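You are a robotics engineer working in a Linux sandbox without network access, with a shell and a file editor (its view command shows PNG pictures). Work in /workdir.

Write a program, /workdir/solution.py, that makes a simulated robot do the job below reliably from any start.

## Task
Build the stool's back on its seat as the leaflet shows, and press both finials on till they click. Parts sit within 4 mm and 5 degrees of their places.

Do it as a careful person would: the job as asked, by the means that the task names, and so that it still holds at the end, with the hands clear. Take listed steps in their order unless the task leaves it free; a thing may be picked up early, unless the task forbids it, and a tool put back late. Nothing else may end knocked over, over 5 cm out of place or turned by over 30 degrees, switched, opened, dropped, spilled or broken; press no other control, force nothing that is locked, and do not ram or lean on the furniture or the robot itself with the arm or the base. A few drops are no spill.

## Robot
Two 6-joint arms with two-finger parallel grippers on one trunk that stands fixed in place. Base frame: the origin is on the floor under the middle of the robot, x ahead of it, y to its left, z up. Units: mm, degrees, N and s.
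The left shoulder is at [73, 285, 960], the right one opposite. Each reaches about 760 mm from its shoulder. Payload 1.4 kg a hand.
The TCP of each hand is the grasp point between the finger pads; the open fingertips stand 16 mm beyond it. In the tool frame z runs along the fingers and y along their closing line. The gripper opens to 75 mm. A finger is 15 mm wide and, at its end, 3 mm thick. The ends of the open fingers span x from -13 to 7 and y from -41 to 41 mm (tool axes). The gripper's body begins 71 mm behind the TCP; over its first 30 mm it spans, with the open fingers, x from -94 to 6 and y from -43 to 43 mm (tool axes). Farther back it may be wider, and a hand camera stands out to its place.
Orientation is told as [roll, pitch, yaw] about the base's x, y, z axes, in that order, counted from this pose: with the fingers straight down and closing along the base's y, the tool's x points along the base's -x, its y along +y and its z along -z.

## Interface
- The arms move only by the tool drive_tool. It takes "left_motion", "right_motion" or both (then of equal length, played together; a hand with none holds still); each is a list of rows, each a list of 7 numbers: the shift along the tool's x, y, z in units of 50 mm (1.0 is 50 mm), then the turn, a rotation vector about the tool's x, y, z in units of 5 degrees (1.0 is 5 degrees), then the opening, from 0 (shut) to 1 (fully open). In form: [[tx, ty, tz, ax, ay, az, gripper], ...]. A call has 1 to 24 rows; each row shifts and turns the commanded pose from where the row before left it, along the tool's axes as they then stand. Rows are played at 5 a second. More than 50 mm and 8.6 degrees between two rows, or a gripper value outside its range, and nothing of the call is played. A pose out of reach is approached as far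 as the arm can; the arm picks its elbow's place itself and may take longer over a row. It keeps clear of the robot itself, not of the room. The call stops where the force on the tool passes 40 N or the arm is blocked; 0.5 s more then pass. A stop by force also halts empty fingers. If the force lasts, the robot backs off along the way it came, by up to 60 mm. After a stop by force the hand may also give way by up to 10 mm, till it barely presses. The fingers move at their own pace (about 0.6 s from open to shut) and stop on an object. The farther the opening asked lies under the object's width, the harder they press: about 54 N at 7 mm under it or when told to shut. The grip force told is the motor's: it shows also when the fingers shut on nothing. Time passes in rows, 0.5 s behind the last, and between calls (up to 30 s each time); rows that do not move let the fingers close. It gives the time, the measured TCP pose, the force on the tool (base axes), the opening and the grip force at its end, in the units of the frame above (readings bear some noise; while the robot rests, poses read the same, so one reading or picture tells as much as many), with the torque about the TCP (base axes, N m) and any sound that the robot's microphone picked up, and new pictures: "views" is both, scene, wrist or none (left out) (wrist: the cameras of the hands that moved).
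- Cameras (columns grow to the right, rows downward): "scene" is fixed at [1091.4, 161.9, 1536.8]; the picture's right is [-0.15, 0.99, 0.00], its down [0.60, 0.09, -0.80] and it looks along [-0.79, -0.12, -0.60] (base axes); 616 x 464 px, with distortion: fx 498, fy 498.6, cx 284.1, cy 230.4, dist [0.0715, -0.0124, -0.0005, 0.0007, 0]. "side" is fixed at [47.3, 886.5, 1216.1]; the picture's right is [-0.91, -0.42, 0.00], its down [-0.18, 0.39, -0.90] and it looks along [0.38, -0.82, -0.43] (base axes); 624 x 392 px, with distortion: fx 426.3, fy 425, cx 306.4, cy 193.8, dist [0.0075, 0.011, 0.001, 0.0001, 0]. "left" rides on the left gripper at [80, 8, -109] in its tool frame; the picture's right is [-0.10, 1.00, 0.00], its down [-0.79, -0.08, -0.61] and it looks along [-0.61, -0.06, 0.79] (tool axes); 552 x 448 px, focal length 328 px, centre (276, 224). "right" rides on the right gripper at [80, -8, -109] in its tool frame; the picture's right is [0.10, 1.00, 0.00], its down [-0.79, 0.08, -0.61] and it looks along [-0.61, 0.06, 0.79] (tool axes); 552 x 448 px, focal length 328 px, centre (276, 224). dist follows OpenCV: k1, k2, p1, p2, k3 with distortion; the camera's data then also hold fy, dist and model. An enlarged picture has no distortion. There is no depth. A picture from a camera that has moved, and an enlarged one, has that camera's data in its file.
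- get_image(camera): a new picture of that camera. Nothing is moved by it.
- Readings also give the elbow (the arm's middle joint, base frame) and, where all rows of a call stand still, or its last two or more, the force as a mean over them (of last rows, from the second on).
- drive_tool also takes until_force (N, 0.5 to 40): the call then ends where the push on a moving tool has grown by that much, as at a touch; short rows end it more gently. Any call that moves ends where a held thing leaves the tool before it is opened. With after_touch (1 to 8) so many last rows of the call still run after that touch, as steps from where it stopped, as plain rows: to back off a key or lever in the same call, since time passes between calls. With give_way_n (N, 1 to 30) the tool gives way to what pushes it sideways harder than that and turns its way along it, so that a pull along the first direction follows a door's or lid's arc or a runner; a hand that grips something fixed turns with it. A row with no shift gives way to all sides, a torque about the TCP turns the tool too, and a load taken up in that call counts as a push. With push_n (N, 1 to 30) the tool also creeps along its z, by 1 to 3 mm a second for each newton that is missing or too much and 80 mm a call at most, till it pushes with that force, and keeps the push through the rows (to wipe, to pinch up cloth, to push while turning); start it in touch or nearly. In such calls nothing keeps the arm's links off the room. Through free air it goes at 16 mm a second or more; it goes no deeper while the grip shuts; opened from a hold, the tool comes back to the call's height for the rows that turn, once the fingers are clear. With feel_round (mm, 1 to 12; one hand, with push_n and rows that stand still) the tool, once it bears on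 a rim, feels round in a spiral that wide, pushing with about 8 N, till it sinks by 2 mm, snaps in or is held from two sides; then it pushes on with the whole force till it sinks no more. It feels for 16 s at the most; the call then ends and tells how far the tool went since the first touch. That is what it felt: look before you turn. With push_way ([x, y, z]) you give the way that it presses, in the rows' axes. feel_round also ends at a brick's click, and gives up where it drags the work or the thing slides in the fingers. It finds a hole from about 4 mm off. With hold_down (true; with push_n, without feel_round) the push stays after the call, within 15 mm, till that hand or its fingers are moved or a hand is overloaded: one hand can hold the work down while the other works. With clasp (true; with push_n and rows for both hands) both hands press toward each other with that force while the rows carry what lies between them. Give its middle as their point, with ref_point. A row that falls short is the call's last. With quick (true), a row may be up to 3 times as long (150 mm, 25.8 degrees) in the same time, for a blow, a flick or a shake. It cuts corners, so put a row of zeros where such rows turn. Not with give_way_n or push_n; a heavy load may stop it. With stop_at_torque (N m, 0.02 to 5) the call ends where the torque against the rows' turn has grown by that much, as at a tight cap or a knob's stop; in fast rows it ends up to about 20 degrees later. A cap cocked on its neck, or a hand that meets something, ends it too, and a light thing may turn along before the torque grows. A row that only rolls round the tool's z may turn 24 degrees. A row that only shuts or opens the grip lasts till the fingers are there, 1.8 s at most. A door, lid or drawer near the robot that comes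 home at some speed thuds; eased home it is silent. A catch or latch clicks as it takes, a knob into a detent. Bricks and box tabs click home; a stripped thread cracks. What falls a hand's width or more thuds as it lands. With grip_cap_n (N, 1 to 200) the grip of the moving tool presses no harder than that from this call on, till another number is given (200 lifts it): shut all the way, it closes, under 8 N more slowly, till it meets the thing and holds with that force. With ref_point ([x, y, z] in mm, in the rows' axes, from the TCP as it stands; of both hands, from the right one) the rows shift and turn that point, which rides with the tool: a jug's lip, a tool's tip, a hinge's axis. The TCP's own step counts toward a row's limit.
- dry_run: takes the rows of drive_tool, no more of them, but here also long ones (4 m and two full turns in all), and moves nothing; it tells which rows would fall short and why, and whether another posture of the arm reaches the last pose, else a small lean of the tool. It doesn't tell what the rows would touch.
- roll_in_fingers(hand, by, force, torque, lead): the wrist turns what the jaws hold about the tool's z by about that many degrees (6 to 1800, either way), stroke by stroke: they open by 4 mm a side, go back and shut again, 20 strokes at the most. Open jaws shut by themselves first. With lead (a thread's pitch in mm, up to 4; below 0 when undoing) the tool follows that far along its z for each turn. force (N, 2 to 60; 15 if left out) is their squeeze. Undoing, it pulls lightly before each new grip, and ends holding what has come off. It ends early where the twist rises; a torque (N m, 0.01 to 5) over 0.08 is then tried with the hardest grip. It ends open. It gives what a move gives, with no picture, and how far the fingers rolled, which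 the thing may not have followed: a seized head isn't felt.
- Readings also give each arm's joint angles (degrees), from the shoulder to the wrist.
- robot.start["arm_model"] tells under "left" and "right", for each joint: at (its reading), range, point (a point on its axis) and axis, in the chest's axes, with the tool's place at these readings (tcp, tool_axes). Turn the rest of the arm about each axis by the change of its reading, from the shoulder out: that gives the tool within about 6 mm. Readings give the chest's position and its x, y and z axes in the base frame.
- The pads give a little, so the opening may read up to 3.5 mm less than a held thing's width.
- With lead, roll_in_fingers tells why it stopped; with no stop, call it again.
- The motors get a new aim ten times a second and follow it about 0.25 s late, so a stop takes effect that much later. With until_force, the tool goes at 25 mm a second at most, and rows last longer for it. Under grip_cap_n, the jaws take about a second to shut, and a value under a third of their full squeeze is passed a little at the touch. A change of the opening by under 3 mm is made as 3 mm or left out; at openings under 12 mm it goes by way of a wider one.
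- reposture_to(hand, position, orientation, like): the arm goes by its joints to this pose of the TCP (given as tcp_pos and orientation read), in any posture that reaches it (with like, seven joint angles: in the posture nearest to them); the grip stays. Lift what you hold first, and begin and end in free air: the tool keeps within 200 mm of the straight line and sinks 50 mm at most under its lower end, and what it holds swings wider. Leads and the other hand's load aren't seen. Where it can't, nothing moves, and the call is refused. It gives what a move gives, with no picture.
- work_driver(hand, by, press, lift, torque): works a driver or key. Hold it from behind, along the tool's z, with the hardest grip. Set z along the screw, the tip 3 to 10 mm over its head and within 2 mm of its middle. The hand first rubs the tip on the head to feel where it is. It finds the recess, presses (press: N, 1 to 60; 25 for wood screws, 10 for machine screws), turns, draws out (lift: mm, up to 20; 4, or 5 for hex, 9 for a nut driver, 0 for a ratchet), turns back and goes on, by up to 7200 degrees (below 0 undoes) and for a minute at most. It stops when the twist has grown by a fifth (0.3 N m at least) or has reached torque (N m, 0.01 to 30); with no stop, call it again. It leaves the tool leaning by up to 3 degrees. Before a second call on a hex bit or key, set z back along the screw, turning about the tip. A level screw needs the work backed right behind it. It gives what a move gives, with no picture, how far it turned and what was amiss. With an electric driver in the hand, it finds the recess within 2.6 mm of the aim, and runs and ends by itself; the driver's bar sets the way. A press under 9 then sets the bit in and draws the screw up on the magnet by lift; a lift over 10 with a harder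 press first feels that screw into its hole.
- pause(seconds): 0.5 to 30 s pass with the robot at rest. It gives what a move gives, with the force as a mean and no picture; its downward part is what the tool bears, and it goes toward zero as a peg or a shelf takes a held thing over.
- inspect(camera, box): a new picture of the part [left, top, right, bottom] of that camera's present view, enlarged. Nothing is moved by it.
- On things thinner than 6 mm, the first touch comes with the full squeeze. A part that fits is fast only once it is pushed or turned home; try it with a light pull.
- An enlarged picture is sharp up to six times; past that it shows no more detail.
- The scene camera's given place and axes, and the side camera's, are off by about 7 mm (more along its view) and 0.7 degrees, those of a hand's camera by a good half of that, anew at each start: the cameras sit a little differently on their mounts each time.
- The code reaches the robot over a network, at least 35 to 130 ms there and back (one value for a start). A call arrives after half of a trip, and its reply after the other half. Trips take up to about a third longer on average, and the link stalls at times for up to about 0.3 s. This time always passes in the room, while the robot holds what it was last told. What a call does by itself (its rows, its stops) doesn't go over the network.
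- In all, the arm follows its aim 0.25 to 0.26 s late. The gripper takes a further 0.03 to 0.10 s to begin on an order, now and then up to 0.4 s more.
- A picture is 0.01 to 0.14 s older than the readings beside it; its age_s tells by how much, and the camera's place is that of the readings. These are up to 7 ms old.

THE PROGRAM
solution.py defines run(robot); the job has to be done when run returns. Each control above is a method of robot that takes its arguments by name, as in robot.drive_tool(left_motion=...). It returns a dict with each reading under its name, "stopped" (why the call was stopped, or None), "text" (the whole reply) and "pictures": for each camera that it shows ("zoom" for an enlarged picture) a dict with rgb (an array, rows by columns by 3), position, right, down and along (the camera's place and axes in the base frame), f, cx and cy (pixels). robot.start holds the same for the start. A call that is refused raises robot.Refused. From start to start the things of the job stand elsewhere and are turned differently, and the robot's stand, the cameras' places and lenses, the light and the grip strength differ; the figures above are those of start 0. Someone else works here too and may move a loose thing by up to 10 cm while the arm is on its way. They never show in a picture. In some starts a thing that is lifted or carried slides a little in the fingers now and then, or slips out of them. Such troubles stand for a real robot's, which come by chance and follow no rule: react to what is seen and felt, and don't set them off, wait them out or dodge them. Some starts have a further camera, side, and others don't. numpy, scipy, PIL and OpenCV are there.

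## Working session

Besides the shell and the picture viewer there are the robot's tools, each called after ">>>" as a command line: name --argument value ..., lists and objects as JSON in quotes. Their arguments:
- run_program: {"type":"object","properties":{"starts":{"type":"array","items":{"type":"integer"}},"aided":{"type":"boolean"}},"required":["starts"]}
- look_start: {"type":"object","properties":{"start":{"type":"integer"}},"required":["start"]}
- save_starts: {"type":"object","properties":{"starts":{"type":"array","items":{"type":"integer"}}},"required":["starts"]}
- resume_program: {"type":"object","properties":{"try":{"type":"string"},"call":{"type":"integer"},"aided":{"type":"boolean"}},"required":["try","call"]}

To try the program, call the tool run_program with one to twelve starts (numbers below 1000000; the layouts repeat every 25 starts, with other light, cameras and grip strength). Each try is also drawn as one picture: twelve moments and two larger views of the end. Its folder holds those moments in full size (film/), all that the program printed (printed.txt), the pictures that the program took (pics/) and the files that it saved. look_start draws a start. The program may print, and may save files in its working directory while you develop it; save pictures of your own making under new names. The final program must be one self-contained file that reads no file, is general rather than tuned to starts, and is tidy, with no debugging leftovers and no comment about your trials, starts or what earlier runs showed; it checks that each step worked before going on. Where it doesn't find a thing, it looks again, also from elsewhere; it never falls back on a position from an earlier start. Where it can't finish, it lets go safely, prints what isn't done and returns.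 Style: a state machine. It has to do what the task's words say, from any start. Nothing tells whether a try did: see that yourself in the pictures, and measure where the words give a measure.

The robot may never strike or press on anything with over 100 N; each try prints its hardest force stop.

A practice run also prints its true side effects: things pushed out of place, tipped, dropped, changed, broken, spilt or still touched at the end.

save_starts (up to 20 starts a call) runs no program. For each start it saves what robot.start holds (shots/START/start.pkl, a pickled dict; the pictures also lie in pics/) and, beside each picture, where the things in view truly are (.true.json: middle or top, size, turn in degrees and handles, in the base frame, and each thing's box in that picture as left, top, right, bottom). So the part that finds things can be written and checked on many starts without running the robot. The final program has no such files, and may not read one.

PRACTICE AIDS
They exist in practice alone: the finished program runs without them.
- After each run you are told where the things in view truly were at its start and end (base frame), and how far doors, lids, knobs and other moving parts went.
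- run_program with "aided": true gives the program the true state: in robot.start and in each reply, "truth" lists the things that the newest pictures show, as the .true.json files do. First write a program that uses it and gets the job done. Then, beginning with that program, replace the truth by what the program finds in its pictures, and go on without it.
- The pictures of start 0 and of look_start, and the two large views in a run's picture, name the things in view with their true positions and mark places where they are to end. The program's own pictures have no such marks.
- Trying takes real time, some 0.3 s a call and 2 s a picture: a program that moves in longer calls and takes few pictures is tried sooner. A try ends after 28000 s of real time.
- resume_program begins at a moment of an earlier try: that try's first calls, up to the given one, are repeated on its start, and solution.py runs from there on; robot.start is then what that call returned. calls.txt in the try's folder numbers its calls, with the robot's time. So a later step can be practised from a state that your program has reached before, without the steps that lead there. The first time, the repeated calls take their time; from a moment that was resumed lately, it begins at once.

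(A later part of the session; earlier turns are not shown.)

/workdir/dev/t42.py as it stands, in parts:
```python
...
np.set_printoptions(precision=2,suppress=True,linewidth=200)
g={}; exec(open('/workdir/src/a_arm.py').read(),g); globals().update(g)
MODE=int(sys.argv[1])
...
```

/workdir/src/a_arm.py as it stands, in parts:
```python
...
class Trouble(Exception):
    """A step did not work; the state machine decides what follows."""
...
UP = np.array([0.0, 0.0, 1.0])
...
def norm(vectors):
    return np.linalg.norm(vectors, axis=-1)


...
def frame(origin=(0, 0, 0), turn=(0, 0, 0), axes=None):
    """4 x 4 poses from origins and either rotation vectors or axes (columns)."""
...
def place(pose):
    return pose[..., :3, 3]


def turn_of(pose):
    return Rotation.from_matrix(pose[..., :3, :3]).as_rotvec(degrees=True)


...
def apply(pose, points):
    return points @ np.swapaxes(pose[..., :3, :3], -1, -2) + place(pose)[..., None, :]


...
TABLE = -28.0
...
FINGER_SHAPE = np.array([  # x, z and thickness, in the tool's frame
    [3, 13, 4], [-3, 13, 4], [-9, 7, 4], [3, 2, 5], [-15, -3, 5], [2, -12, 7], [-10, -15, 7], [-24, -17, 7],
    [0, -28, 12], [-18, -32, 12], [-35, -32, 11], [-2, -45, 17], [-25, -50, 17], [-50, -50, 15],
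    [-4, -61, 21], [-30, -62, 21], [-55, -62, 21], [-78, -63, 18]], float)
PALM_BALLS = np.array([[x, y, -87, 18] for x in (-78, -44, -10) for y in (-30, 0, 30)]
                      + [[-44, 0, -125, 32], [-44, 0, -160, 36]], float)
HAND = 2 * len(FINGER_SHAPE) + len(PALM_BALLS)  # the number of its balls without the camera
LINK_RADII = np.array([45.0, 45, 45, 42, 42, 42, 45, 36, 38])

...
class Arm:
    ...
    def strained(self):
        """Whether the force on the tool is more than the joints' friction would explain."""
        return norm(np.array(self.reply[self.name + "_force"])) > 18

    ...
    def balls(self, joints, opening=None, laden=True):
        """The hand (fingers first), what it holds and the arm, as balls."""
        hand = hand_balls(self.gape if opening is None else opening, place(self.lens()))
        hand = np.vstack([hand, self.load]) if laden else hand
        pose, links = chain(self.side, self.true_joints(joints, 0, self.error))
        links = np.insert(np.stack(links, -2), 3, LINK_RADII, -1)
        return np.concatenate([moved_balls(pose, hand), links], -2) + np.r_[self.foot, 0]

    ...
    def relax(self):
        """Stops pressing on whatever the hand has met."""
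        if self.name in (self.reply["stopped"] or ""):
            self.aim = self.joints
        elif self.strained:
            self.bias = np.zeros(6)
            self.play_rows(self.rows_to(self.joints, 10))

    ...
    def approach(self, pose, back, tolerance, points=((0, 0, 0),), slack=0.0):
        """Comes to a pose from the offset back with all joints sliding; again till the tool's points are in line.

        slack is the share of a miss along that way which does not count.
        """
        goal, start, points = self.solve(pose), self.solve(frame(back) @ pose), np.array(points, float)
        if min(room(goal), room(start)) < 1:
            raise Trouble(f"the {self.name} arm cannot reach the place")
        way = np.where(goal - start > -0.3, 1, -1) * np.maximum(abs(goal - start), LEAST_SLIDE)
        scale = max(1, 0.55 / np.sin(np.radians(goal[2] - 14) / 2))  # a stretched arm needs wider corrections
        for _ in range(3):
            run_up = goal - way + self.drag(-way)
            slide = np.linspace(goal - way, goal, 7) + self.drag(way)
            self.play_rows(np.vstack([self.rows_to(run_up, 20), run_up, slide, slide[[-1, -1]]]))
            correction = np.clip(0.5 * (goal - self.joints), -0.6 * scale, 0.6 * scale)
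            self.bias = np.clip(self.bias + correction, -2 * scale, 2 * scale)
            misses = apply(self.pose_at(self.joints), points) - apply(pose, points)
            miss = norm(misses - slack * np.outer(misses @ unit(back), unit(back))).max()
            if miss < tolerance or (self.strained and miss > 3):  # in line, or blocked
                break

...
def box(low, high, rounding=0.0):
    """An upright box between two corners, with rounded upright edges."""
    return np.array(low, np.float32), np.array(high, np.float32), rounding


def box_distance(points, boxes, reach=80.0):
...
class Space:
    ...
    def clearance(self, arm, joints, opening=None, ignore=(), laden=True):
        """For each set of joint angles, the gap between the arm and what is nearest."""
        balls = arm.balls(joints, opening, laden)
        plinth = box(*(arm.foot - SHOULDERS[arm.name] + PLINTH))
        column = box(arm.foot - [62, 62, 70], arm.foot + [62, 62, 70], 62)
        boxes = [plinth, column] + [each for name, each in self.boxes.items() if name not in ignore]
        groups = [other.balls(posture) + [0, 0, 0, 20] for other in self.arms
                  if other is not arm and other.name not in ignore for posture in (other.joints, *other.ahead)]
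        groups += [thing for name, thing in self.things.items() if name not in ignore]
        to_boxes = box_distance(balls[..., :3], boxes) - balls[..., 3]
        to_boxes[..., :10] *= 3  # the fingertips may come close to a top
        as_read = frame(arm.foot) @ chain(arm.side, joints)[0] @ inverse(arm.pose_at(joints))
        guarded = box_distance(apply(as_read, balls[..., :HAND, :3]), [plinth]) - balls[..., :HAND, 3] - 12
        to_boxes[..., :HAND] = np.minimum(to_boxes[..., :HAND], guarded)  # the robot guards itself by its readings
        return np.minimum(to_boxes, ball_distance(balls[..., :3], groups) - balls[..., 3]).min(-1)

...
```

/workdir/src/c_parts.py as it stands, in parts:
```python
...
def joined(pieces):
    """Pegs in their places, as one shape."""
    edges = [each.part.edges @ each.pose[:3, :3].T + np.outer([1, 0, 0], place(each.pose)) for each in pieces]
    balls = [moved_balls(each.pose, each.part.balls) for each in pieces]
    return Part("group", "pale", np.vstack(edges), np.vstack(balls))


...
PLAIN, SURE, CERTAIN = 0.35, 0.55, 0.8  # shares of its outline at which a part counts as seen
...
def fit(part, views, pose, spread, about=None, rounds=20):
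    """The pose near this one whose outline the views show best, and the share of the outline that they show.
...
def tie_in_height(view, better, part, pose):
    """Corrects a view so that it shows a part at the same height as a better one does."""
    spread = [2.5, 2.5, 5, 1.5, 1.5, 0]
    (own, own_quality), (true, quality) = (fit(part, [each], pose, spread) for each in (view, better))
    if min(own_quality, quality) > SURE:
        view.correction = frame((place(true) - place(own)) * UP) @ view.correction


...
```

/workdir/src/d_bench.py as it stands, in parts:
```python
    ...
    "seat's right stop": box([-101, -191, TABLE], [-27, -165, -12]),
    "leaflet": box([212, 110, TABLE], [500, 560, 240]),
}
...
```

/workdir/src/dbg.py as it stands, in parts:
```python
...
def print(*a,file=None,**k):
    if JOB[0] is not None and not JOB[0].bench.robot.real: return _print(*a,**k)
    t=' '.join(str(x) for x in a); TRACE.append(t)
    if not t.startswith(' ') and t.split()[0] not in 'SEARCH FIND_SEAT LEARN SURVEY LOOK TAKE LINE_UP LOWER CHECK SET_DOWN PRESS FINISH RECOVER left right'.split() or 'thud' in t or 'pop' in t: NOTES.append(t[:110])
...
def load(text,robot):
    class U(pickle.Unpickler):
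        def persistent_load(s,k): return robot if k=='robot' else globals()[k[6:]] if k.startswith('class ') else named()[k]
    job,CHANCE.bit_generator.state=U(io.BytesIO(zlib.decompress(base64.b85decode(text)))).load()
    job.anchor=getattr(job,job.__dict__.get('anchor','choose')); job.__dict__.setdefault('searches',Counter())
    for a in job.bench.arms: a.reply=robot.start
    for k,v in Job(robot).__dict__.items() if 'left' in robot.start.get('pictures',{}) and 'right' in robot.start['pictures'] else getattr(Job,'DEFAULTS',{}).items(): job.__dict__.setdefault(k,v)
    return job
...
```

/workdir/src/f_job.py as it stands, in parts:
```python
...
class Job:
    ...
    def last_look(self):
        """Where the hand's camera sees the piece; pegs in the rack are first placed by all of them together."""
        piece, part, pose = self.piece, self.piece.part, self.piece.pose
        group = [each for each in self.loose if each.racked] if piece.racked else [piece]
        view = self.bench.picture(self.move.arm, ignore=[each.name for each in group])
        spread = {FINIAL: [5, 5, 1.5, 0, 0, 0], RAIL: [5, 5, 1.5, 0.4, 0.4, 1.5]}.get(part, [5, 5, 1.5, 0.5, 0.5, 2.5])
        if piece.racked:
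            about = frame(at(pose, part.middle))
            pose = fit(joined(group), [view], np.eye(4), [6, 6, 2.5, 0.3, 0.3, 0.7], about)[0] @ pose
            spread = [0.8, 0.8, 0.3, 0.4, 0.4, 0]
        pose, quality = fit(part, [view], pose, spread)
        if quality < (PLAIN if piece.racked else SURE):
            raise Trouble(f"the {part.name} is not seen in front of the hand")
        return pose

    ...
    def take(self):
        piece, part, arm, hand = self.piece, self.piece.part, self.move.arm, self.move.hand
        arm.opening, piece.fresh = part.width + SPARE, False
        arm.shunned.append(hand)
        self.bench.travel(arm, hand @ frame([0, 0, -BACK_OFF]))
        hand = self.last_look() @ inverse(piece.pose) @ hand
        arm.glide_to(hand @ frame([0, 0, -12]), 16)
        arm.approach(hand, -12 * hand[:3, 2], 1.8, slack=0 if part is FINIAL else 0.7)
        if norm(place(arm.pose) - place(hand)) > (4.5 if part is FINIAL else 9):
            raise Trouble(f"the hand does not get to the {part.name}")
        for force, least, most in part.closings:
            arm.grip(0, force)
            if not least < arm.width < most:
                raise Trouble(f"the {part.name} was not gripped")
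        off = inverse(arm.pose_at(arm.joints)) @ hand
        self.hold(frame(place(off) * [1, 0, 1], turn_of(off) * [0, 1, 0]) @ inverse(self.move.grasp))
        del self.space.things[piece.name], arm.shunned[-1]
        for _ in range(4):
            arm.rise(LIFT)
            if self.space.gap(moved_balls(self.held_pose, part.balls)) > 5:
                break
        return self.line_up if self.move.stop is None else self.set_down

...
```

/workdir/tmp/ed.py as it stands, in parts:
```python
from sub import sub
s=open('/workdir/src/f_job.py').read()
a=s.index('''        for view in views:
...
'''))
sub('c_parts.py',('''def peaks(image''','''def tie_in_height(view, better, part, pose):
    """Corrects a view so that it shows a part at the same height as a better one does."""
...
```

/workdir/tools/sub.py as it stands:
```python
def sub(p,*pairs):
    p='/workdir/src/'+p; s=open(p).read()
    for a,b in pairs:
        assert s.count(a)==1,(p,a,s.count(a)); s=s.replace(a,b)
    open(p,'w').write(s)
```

View /workdir/tmp/a.png

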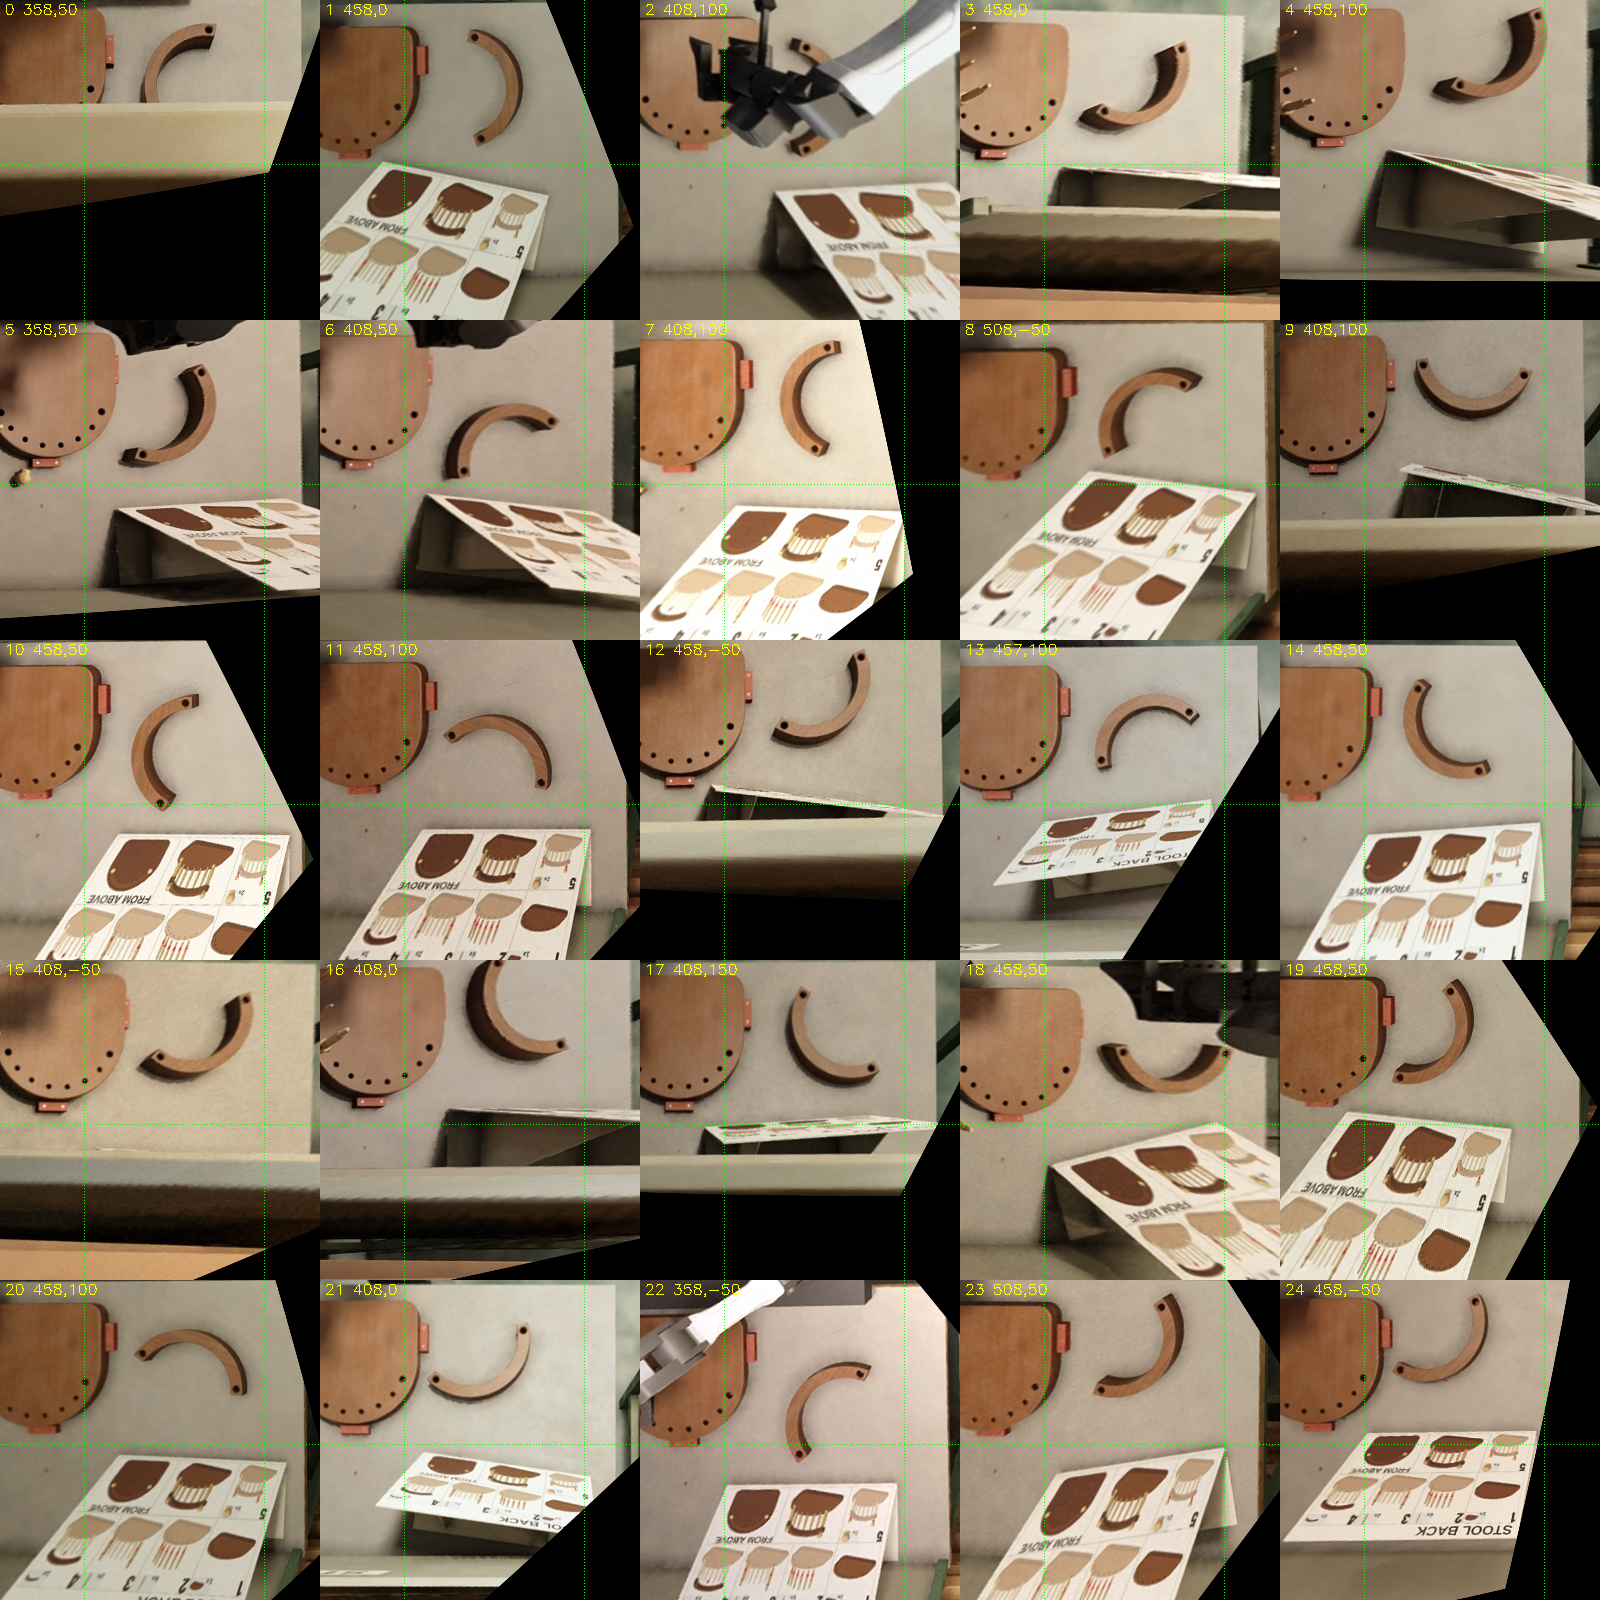

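```bash
cd /workdir; cp -r src src_034; PYTHONPATH=tools python - <<'E'
from sub import sub
sub('d_bench.py',
('''    "leaflet": box([212, 110, TABLE], [500, 560, 240]),''',
 '''    "seat's front stop": box([165, -37, TABLE], [191, 37, -12]),
    "leaflet": box([212, 55, TABLE], [500, 560, 240]),'''))
sub('a_arm.py',
('''self.name + "_force"])) > 18''','''self.name + "_force"])) > 15'''),
('''        for _ in range(3):
            run_up''','''        for limit in (tolerance, tolerance, 3, 3, 0):
            run_up'''),
('''            if miss < tolerance or (self.strained''','''            if miss < limit or (self.strained'''),
('''        guarded = box_distance(apply(as_read, balls[..., :HAND, :3]), [plinth]) - balls[..., :HAND, 3] - 12
        to_boxes[..., :HAND] = np.minimum(to_boxes[..., :HAND], guarded)  # the robot guards itself by its readings
''','''        hand, count = balls[..., :len(GUARD), :], len(GUARD)
        guarded = box_distance(apply(as_read, hand[..., :3]), [plinth]) - hand[..., 3] - GUARD
        to_boxes[..., :count] = np.minimum(to_boxes[..., :count], guarded)  # the robot guards itself by its readings
'''),
('''HAND = 2 * len(FINGER_SHAPE) + len(PALM_BALLS)  # the number of its balls without the camera
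''','''GUARD = np.repeat([12.0, 3.0], [2 * len(FINGER_SHAPE) + len(PALM_BALLS), 3])  # hand and camera, from the plinth
'''))
sub('f_job.py',
('''            raise Trouble(f"the hand does not get to the {part.name}")
''','''            raise Trouble(f"the hand does not get to the {part.name}")
        arm.relax()
'''),
('''            pose = fit(joined(group), [view], np.eye(4), [6, 6, 2.5, 0.3, 0.3, 0.7], about)[0] @ pose
            spread = [0.8, 0.8, 0.3, 0.4, 0.4, 0]
''','''            change = fit(joined(group), [view], np.eye(4), [6, 6, 2.5, 0.3, 0.3, 0.7], about)[0]
            if norm(turn_of(change)) > 2:
                raise Trouble("the pegs are not seen as they stood in the rack")
            pose, spread = change @ pose, [0.8, 0.8, 0.3, 0.4, 0.4, 0]
'''))
sub('c_parts.py',
('''    if min(own_quality, quality) > SURE:
        view.correction = frame((place(true) - place(own)) * UP) @ view.correction
''','''    rise = (place(true) - place(own)) * UP
    if min(own_quality, quality) > SURE and norm(rise) < 8:
        view.correction = frame(rise) @ view.correction
'''))
E
grep -n "HAND\b" src/*.py tools/*.py | head; cat tmp/grp.py | head -40
```

```text
import sys,glob,pickle,time,re; sys.path.insert(0,'/workdir/tools')
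from rp import *
g=build(*sorted(glob.glob(f'/workdir/src/[a-y]_*.py')),'/workdir/src/dbg.py'); globals().update({k:v for k,v in g.items() if k not in('run','print')}); fit=g['_fit']
np.set_printoptions(precision=1,suppress=True,linewidth=200)
class R0: start={}; real=False
out=[]
for D in sorted(glob.glob('/workdir/runs/034_*')+glob.glob('/workdir/runs/033_*'))[int(sys.argv[1])::2]:
    S=pickle.load(open(D+'/states.pkl','rb')); Rp=Replay(D); T=open(D+'/trace.txt').read().split('\n')
    for i,l in enumerate(T):
        if not(l.startswith('TAKE') and 'fit group' in T[i+1]): continue
        n0=int(re.search(r'#(\d+)',l).group(1)); n=int(re.search(r'#(\d+)',T[i+1]).group(1))
        nl=min(k for k,s in S if s=='lower' and k>n0); ih=load(S[nl,'lower'],R0).in_hand
        job=load(S[n0,'take'],R0); arm=job.move.arm; piece=job.piece; arm.opening=piece.part.width+SPARE
        for k in range(n0+1,n):
            r=Rp.log[k].get('reply',{})
            for a in job.bench.arms:
                if a.name+'_tcp_pos' in r: a.read(r)
        group=[e for e in job.loose if e.racked]
        view=View(arm,Rp.reply(n)['pictures'][arm.name],job.space,[e.name for e in group])
        ways=np.array([place(e.pose)-place(view.camera) for e in group])*[1,1,0]
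        hid=((norm(np.cross(unit(ways)[:,None],ways))<16)&(norm(ways)[:,None]>norm(ways))).any(1)
        k=n+1
        while Rp.log[k]['kw'][arm.name+'_motion'][0][6]>0: k+=1
        H=arm.pose_at(arm.joints_at(read_pose(Rp.log[k]['reply'],arm.name))); true=at(H@ih,piece.part.middle)
        fw=unit(H[:3,2]*[1,1,0]); B=np.array([fw,np.cross(UP,fw),UP]); res=[]
        G2=[e for e,h in zip(group,hid) if not h or e is piece]
        for G,sp in ((group,[6,6,2.5,.3,.3,.7]),(G2,[6,6,2.5,.3,.3,.7]),(G2,[4,4,2.5,.3,.3,.5])):
            about=frame(at(piece.pose,piece.part.middle))
            P,q=fit(joined(G),[view],np.eye(4),sp,about); P=P@piece.pose
            P,q2=fit(piece.part,[view],P,[.8,.8,.3,.4,.4,0])
            res.append(B@(at(P,piece.part.middle)-true))
        res.append(B@(place(about)-true))
        out.append((D[14:],n,len(group),hid.sum(),np.array(res)))
pickle.dump(out,open('/workdir/tmp/grp%s.pkl'%sys.argv[1],'wb'))
```

```bash
cd /workdir; python - <<'E'
import glob,pickle,numpy as np
F=[]
for D in sorted(glob.glob('runs/034_*')+glob.glob('runs/033_*')):
    L=pickle.load(open(D+'/log.pkl','rb'))
    for k,e in enumerate(L):
        kw=e.get('kw',{})
        for a in('left','right'):
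            m=kw.get(a+'_motion')
            if m and len(m)==3 and m[0][6]==0 and 'grip_cap_n' in kw:
                p=L[k-1].get('reply',{})
                if p.get(a+'_width',0)>36 and a+'_force' in p: F.append((np.linalg.norm(p[a+'_force']),D[5:],k,p[a+'_width']))
F.sort(reverse=True); print(len(F)); print(np.percentile([f[0] for f in F],[50,90,95,99])); print([(round(f[0],1),)+f[1:] for f in F[:14]])
E
```

```text
341
[ 4.6141088   7.93788385 10.6282642  12.4784301 ]
[(np.float64(19.1), '034_start230', 378, 55.9), (np.float64(17.7), '034_start230', 361, 55.8), (np.float64(14.0), '033_start213', 358, 55.9), (np.float64(12.7), '034_start239', 271, 49.9), (np.float64(12.1), '033_start214', 303, 49.9), (np.float64(12.0), '034_start231', 361, 55.6), (np.float64(11.4), '034_start270', 354, 56.0), (np.float64(11.3), '033_start218', 396, 55.6), (np.float64(11.2), '033_start212', 391, 55.8), (np.float64(11.2), '034_start270', 239, 50.0), (np.float64(11.2), '034_start239', 87, 56.0), (np.float64(11.2), '034_start245', 347, 55.9), (np.float64(11.1), '033_start219', 370, 56.0), (np.float64(11.1), '033_start216', 388, 56.0)]
```

```bash
cd /workdir; sed -n 1,200p tools/kin.py
```

```text
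"""kin.py [layouts]: runs the job's planning and routing on a kinematic stand-in with perfect perception"""
import sys,pickle,io,contextlib,time; sys.path.insert(0,'/workdir/tools')
from rp import *; from lay import layout
import glob
def simulate(s,flip=(0,0),moved=None,verbose=False,only=None):
    g=build(*sorted(glob.glob('/workdir/src/[a-y]_*.py'))); globals().update({k:v for k,v in g.items() if k!='run'})
    start=pickle.load(open(f'/workdir/shots/{s}/start.pkl','rb'))
    class Fake:
        class Refused(Exception): pass
        def __init__(r): r.start=start; r.P={n:read_pose(start,n) for n in('left','right')}; r.w={'left':75,'right':75}; r.t=0
        def reply(r):
            d={'stopped':None,'text':'','heard':'snap'}
            for n in r.P:
                d[n+'_tcp_pos']=place(r.P[n]); d[n+'_orientation']=Rotation.from_matrix(r.P[n][:3,:3]*[-1,1,-1]).as_euler('xyz',degrees=True); d[n+'_width']=r.w[n]; d[n+'_joint angles']=[0]*7; d[n+'_force']=[0,0,0]
            return d
        def drive_tool(r,left_motion=None,right_motion=None,**o):
            n='left' if left_motion else 'right'
            for w in left_motion or right_motion:
                assert norm(np.array(w[:3]))<=1 and norm(np.array(w[3:6]))<=1.72,w
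                r.P[n]=r.P[n]@frame(np.array(w[:3])*50,np.array(w[3:6])*5); r.t+=.2
            r.w[n]=w[6]*75 or job.piece.part.width; r.t+=.6
            return r.reply()
        def pause(r,seconds): r.t+=seconds; return r.reply()
    R=Fake(); job=Job(R); T=layout(s); o=np.array([t['centre'] for t in T if 'seat' in t['name']][0])+[-7.5,0,14]
    for a in job.bench.arms: a.error[:]=0; a.error[SHIFT]=SHOULDERS[a.name]-o
    Arm.drag=lambda s,w:0*w; Arm.bend=lambda s,j,f:np.zeros(6)
    class V:
        def __init__(v,arm): v.arm=arm; v.screens=[]; v.correction=np.eye(4); v.jitter=0
    Bench.picture=lambda b,arm,around=None,ignore=():V(arm)
    g['fit']=lambda part,views,pose,*a,**k:(pose,1.); g['settle']=lambda part,views,pose,*a,**k:(pose,1.); g['register']=g['tie_to_hole']=g['tie_to_mates']=g['tie_in_height']=lambda *a,**k:[]
    job.space.boxes=dict(FIXTURES); job.space.boxes['rack']=box([-43,-416,TABLE],[148,-224,-3])
    k=0
    for x,y in [(122.5,-390),(122.5,-250),(-17.5,-250),(122.5,-320),(52.5,-390),(-17.5,-320),(52.5,-250),(52.5,-320)]: job.add(POST if x>100 and y!=-320 else SPINDLE,frame([x,y,RACK_FLOOR])).fresh=True
    for t in T:
        c=np.array(t['centre'])-o
        if 'rail' in t['name']:
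            P=spun(t['yaw']+90); job.add(RAIL,frame([c[0],c[1],TABLE])@P@RAIL.lying)
        elif 'finial' in t['name']:
            if moved is not None: c[:2]=moved[k]
            job.add(FINIAL,frame([c[0],c[1],TABLE])@spun(t['yaw']+180*flip[k])@frame([3.4,0,0])@FINIAL.lying); k+=1
    for a in job.bench.arms: a.sweep(np.array([PARKED]))
    job.anchor=job.choose; job.early=[p for p in job.loose if p.part is FINIAL and job.planner.gets_shut_in(p)]
    if only:
        for goal in GOALS:
            if goal.part.name not in only and not (goal.part is FINIAL) : job.book([p for p in job.loose if p.part is goal.part][0],goal)
        job.early=[]
    log=[]; take=Job.take
    def traced(j):
        m=j.move; log.append('%s%s%.0f%s'%(m.arm.name[0],m.piece.part.name[0].upper(),m.cost,'' if m.stop is None else '*'))
        if verbose: print(m.arm.name,m.piece.name,at(m.piece.pose,m.piece.part.middle).round(),'cost %.0f tilt %d head %d'%(m.cost,(180-lean(m.hand))*(1 if m.hand[2,0]<0 else -1),bearing(m.hand[:3,1])-90),m.goal.name if m.stop is None else (at(m.stop,m.piece.part.middle).round(),round(lean(m.stop))))
        return take(j)
    Job.search=lambda j:print('SEARCH')
    Job.take=traced; out=io.StringIO(); t0=time.time()
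    with contextlib.redirect_stdout(sys.stdout if verbose else out): job.run(job.choose)
    print(s,flip,'placed',len(job.placed),' '.join(log),'t %.0f cpu %.0f'%(R.t,time.time()-t0),dict(Counter(out.getvalue().strip().split('\n'))) if out.getvalue() else '',flush=True)
    return job,g
if __name__=='__main__':
    for s in [int(a) for a in sys.argv[1:] if a.isdigit()] or range(25): simulate(s,(s%2,s//2%2) if 'flip' not in sys.argv else (1-s%2,1-s//2%2),verbose='v' in sys.argv,only=['finial'] if 'fin' in sys.argv else ['rail'] if 'rail' in sys.argv else None)
```

```bash
cd /workdir; export OMP_NUM_THREADS=1; (timeout 560 python tools/kin.py 5 1 3 7 9 11 13 15 17 19 21 23 fin > tmp/k1.txt 2>&1 &) ; timeout 560 python tools/kin.py 0 2 4 6 8 10 12 14 16 18 20 22 24 fin > tmp/k2.txt 2>&1; cat tmp/k1.txt tmp/k2.txt | cut -c1-220
```

```text
5 (1, 0) placed 11 rF54* rF26* lF4 rF56* rF24* rF4 t 299 cpu 42 
1 (1, 0) placed 11 rF40* rF6 rF27* lF6 t 194 cpu 21 
3 (1, 1) placed 11 rF26* rF6 rF25* lF6 t 190 cpu 18 
7 (1, 1) placed 11 rF30* lF4 rF27* rF6 t 196 cpu 18 
9 (1, 0) placed 11 rF26* lF4 rF44* lF24* lF6 t 241 cpu 25 
11 (1, 1) placed 11 lF50* lF23* lF5 rF55* lF27* rF8 t 289 cpu 33 
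13 (1, 0) placed 11 rF24* lF5 rF28* rF8 t 197 cpu 18 
15 (1, 1) placed 11 rF24* rF4 rF27* lF6 t 196 cpu 18 
17 (1, 0) placed 11 lF45* lF23* lF4 rF43* lF25* lF5 t 277 cpu 32 
19 (1, 1) placed 11 rF36* lF5 rF26* rF6 t 198 cpu 19 
21 (1, 0) placed 11 rF53* rF24* rF5 rF27* lF5 t 236 cpu 32 
23 (1, 1) placed 11 rF26* lF7 rF27* rF8 t 191 cpu 13 
0 (0, 0) placed 11 rF27* lF4 rF24* rF4 t 193 cpu 21 
2 (0, 1) placed 11 lF33* lF4 rF26* rF6 t 202 cpu 21 
4 (0, 0) placed 11 lF30* lF5 rF27* rF8 t 199 cpu 20 
6 (0, 1) placed 11 rF41* lF23* lF4 rF53* lF24* rF6 t 287 cpu 35 
8 (0, 0) placed 11 rF26* rF6 rF27* lF8 t 191 cpu 16 
10 (0, 1) placed 11 rF27* lF5 rF26* rF6 t 199 cpu 18 
12 (0, 0) placed 11 rF24* rF5 rF28* lF6 t 203 cpu 17 
14 (0, 1) placed 11 rF53* rF26* lF5 lF37* rF7 t 258 cpu 30 
16 (0, 0) placed 11 rF24* rF5 rF35* lF5 t 196 cpu 22 
18 (0, 1) placed 11 rF25* lF5 rF36* rF6 t 194 cpu 17 
20 (0, 0) placed 11 rF66* lF23* lF5 rF28* rF8 t 242 cpu 25 
22 (0, 1) placed 11 rF56* lF23* rF4 rF26* lF5 t 250 cpu 34 
24 (0, 0) placed 11 rF25* rF5 rF26* lF6 t 197 cpu 15 
```

```bash
cd /workdir; cat src/[a-y]_*.py > solution.py; python -m py_compile solution.py; python -m pyflakes solution.py 2>&1 | head; awk 'length>120' solution.py | wc -l; grep -n "open(\|pickle\|dbg\|truth" solution.py; cp solution.py tmp/final_035.py
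```

```text
python3.13: No module named pyflakes
0
```

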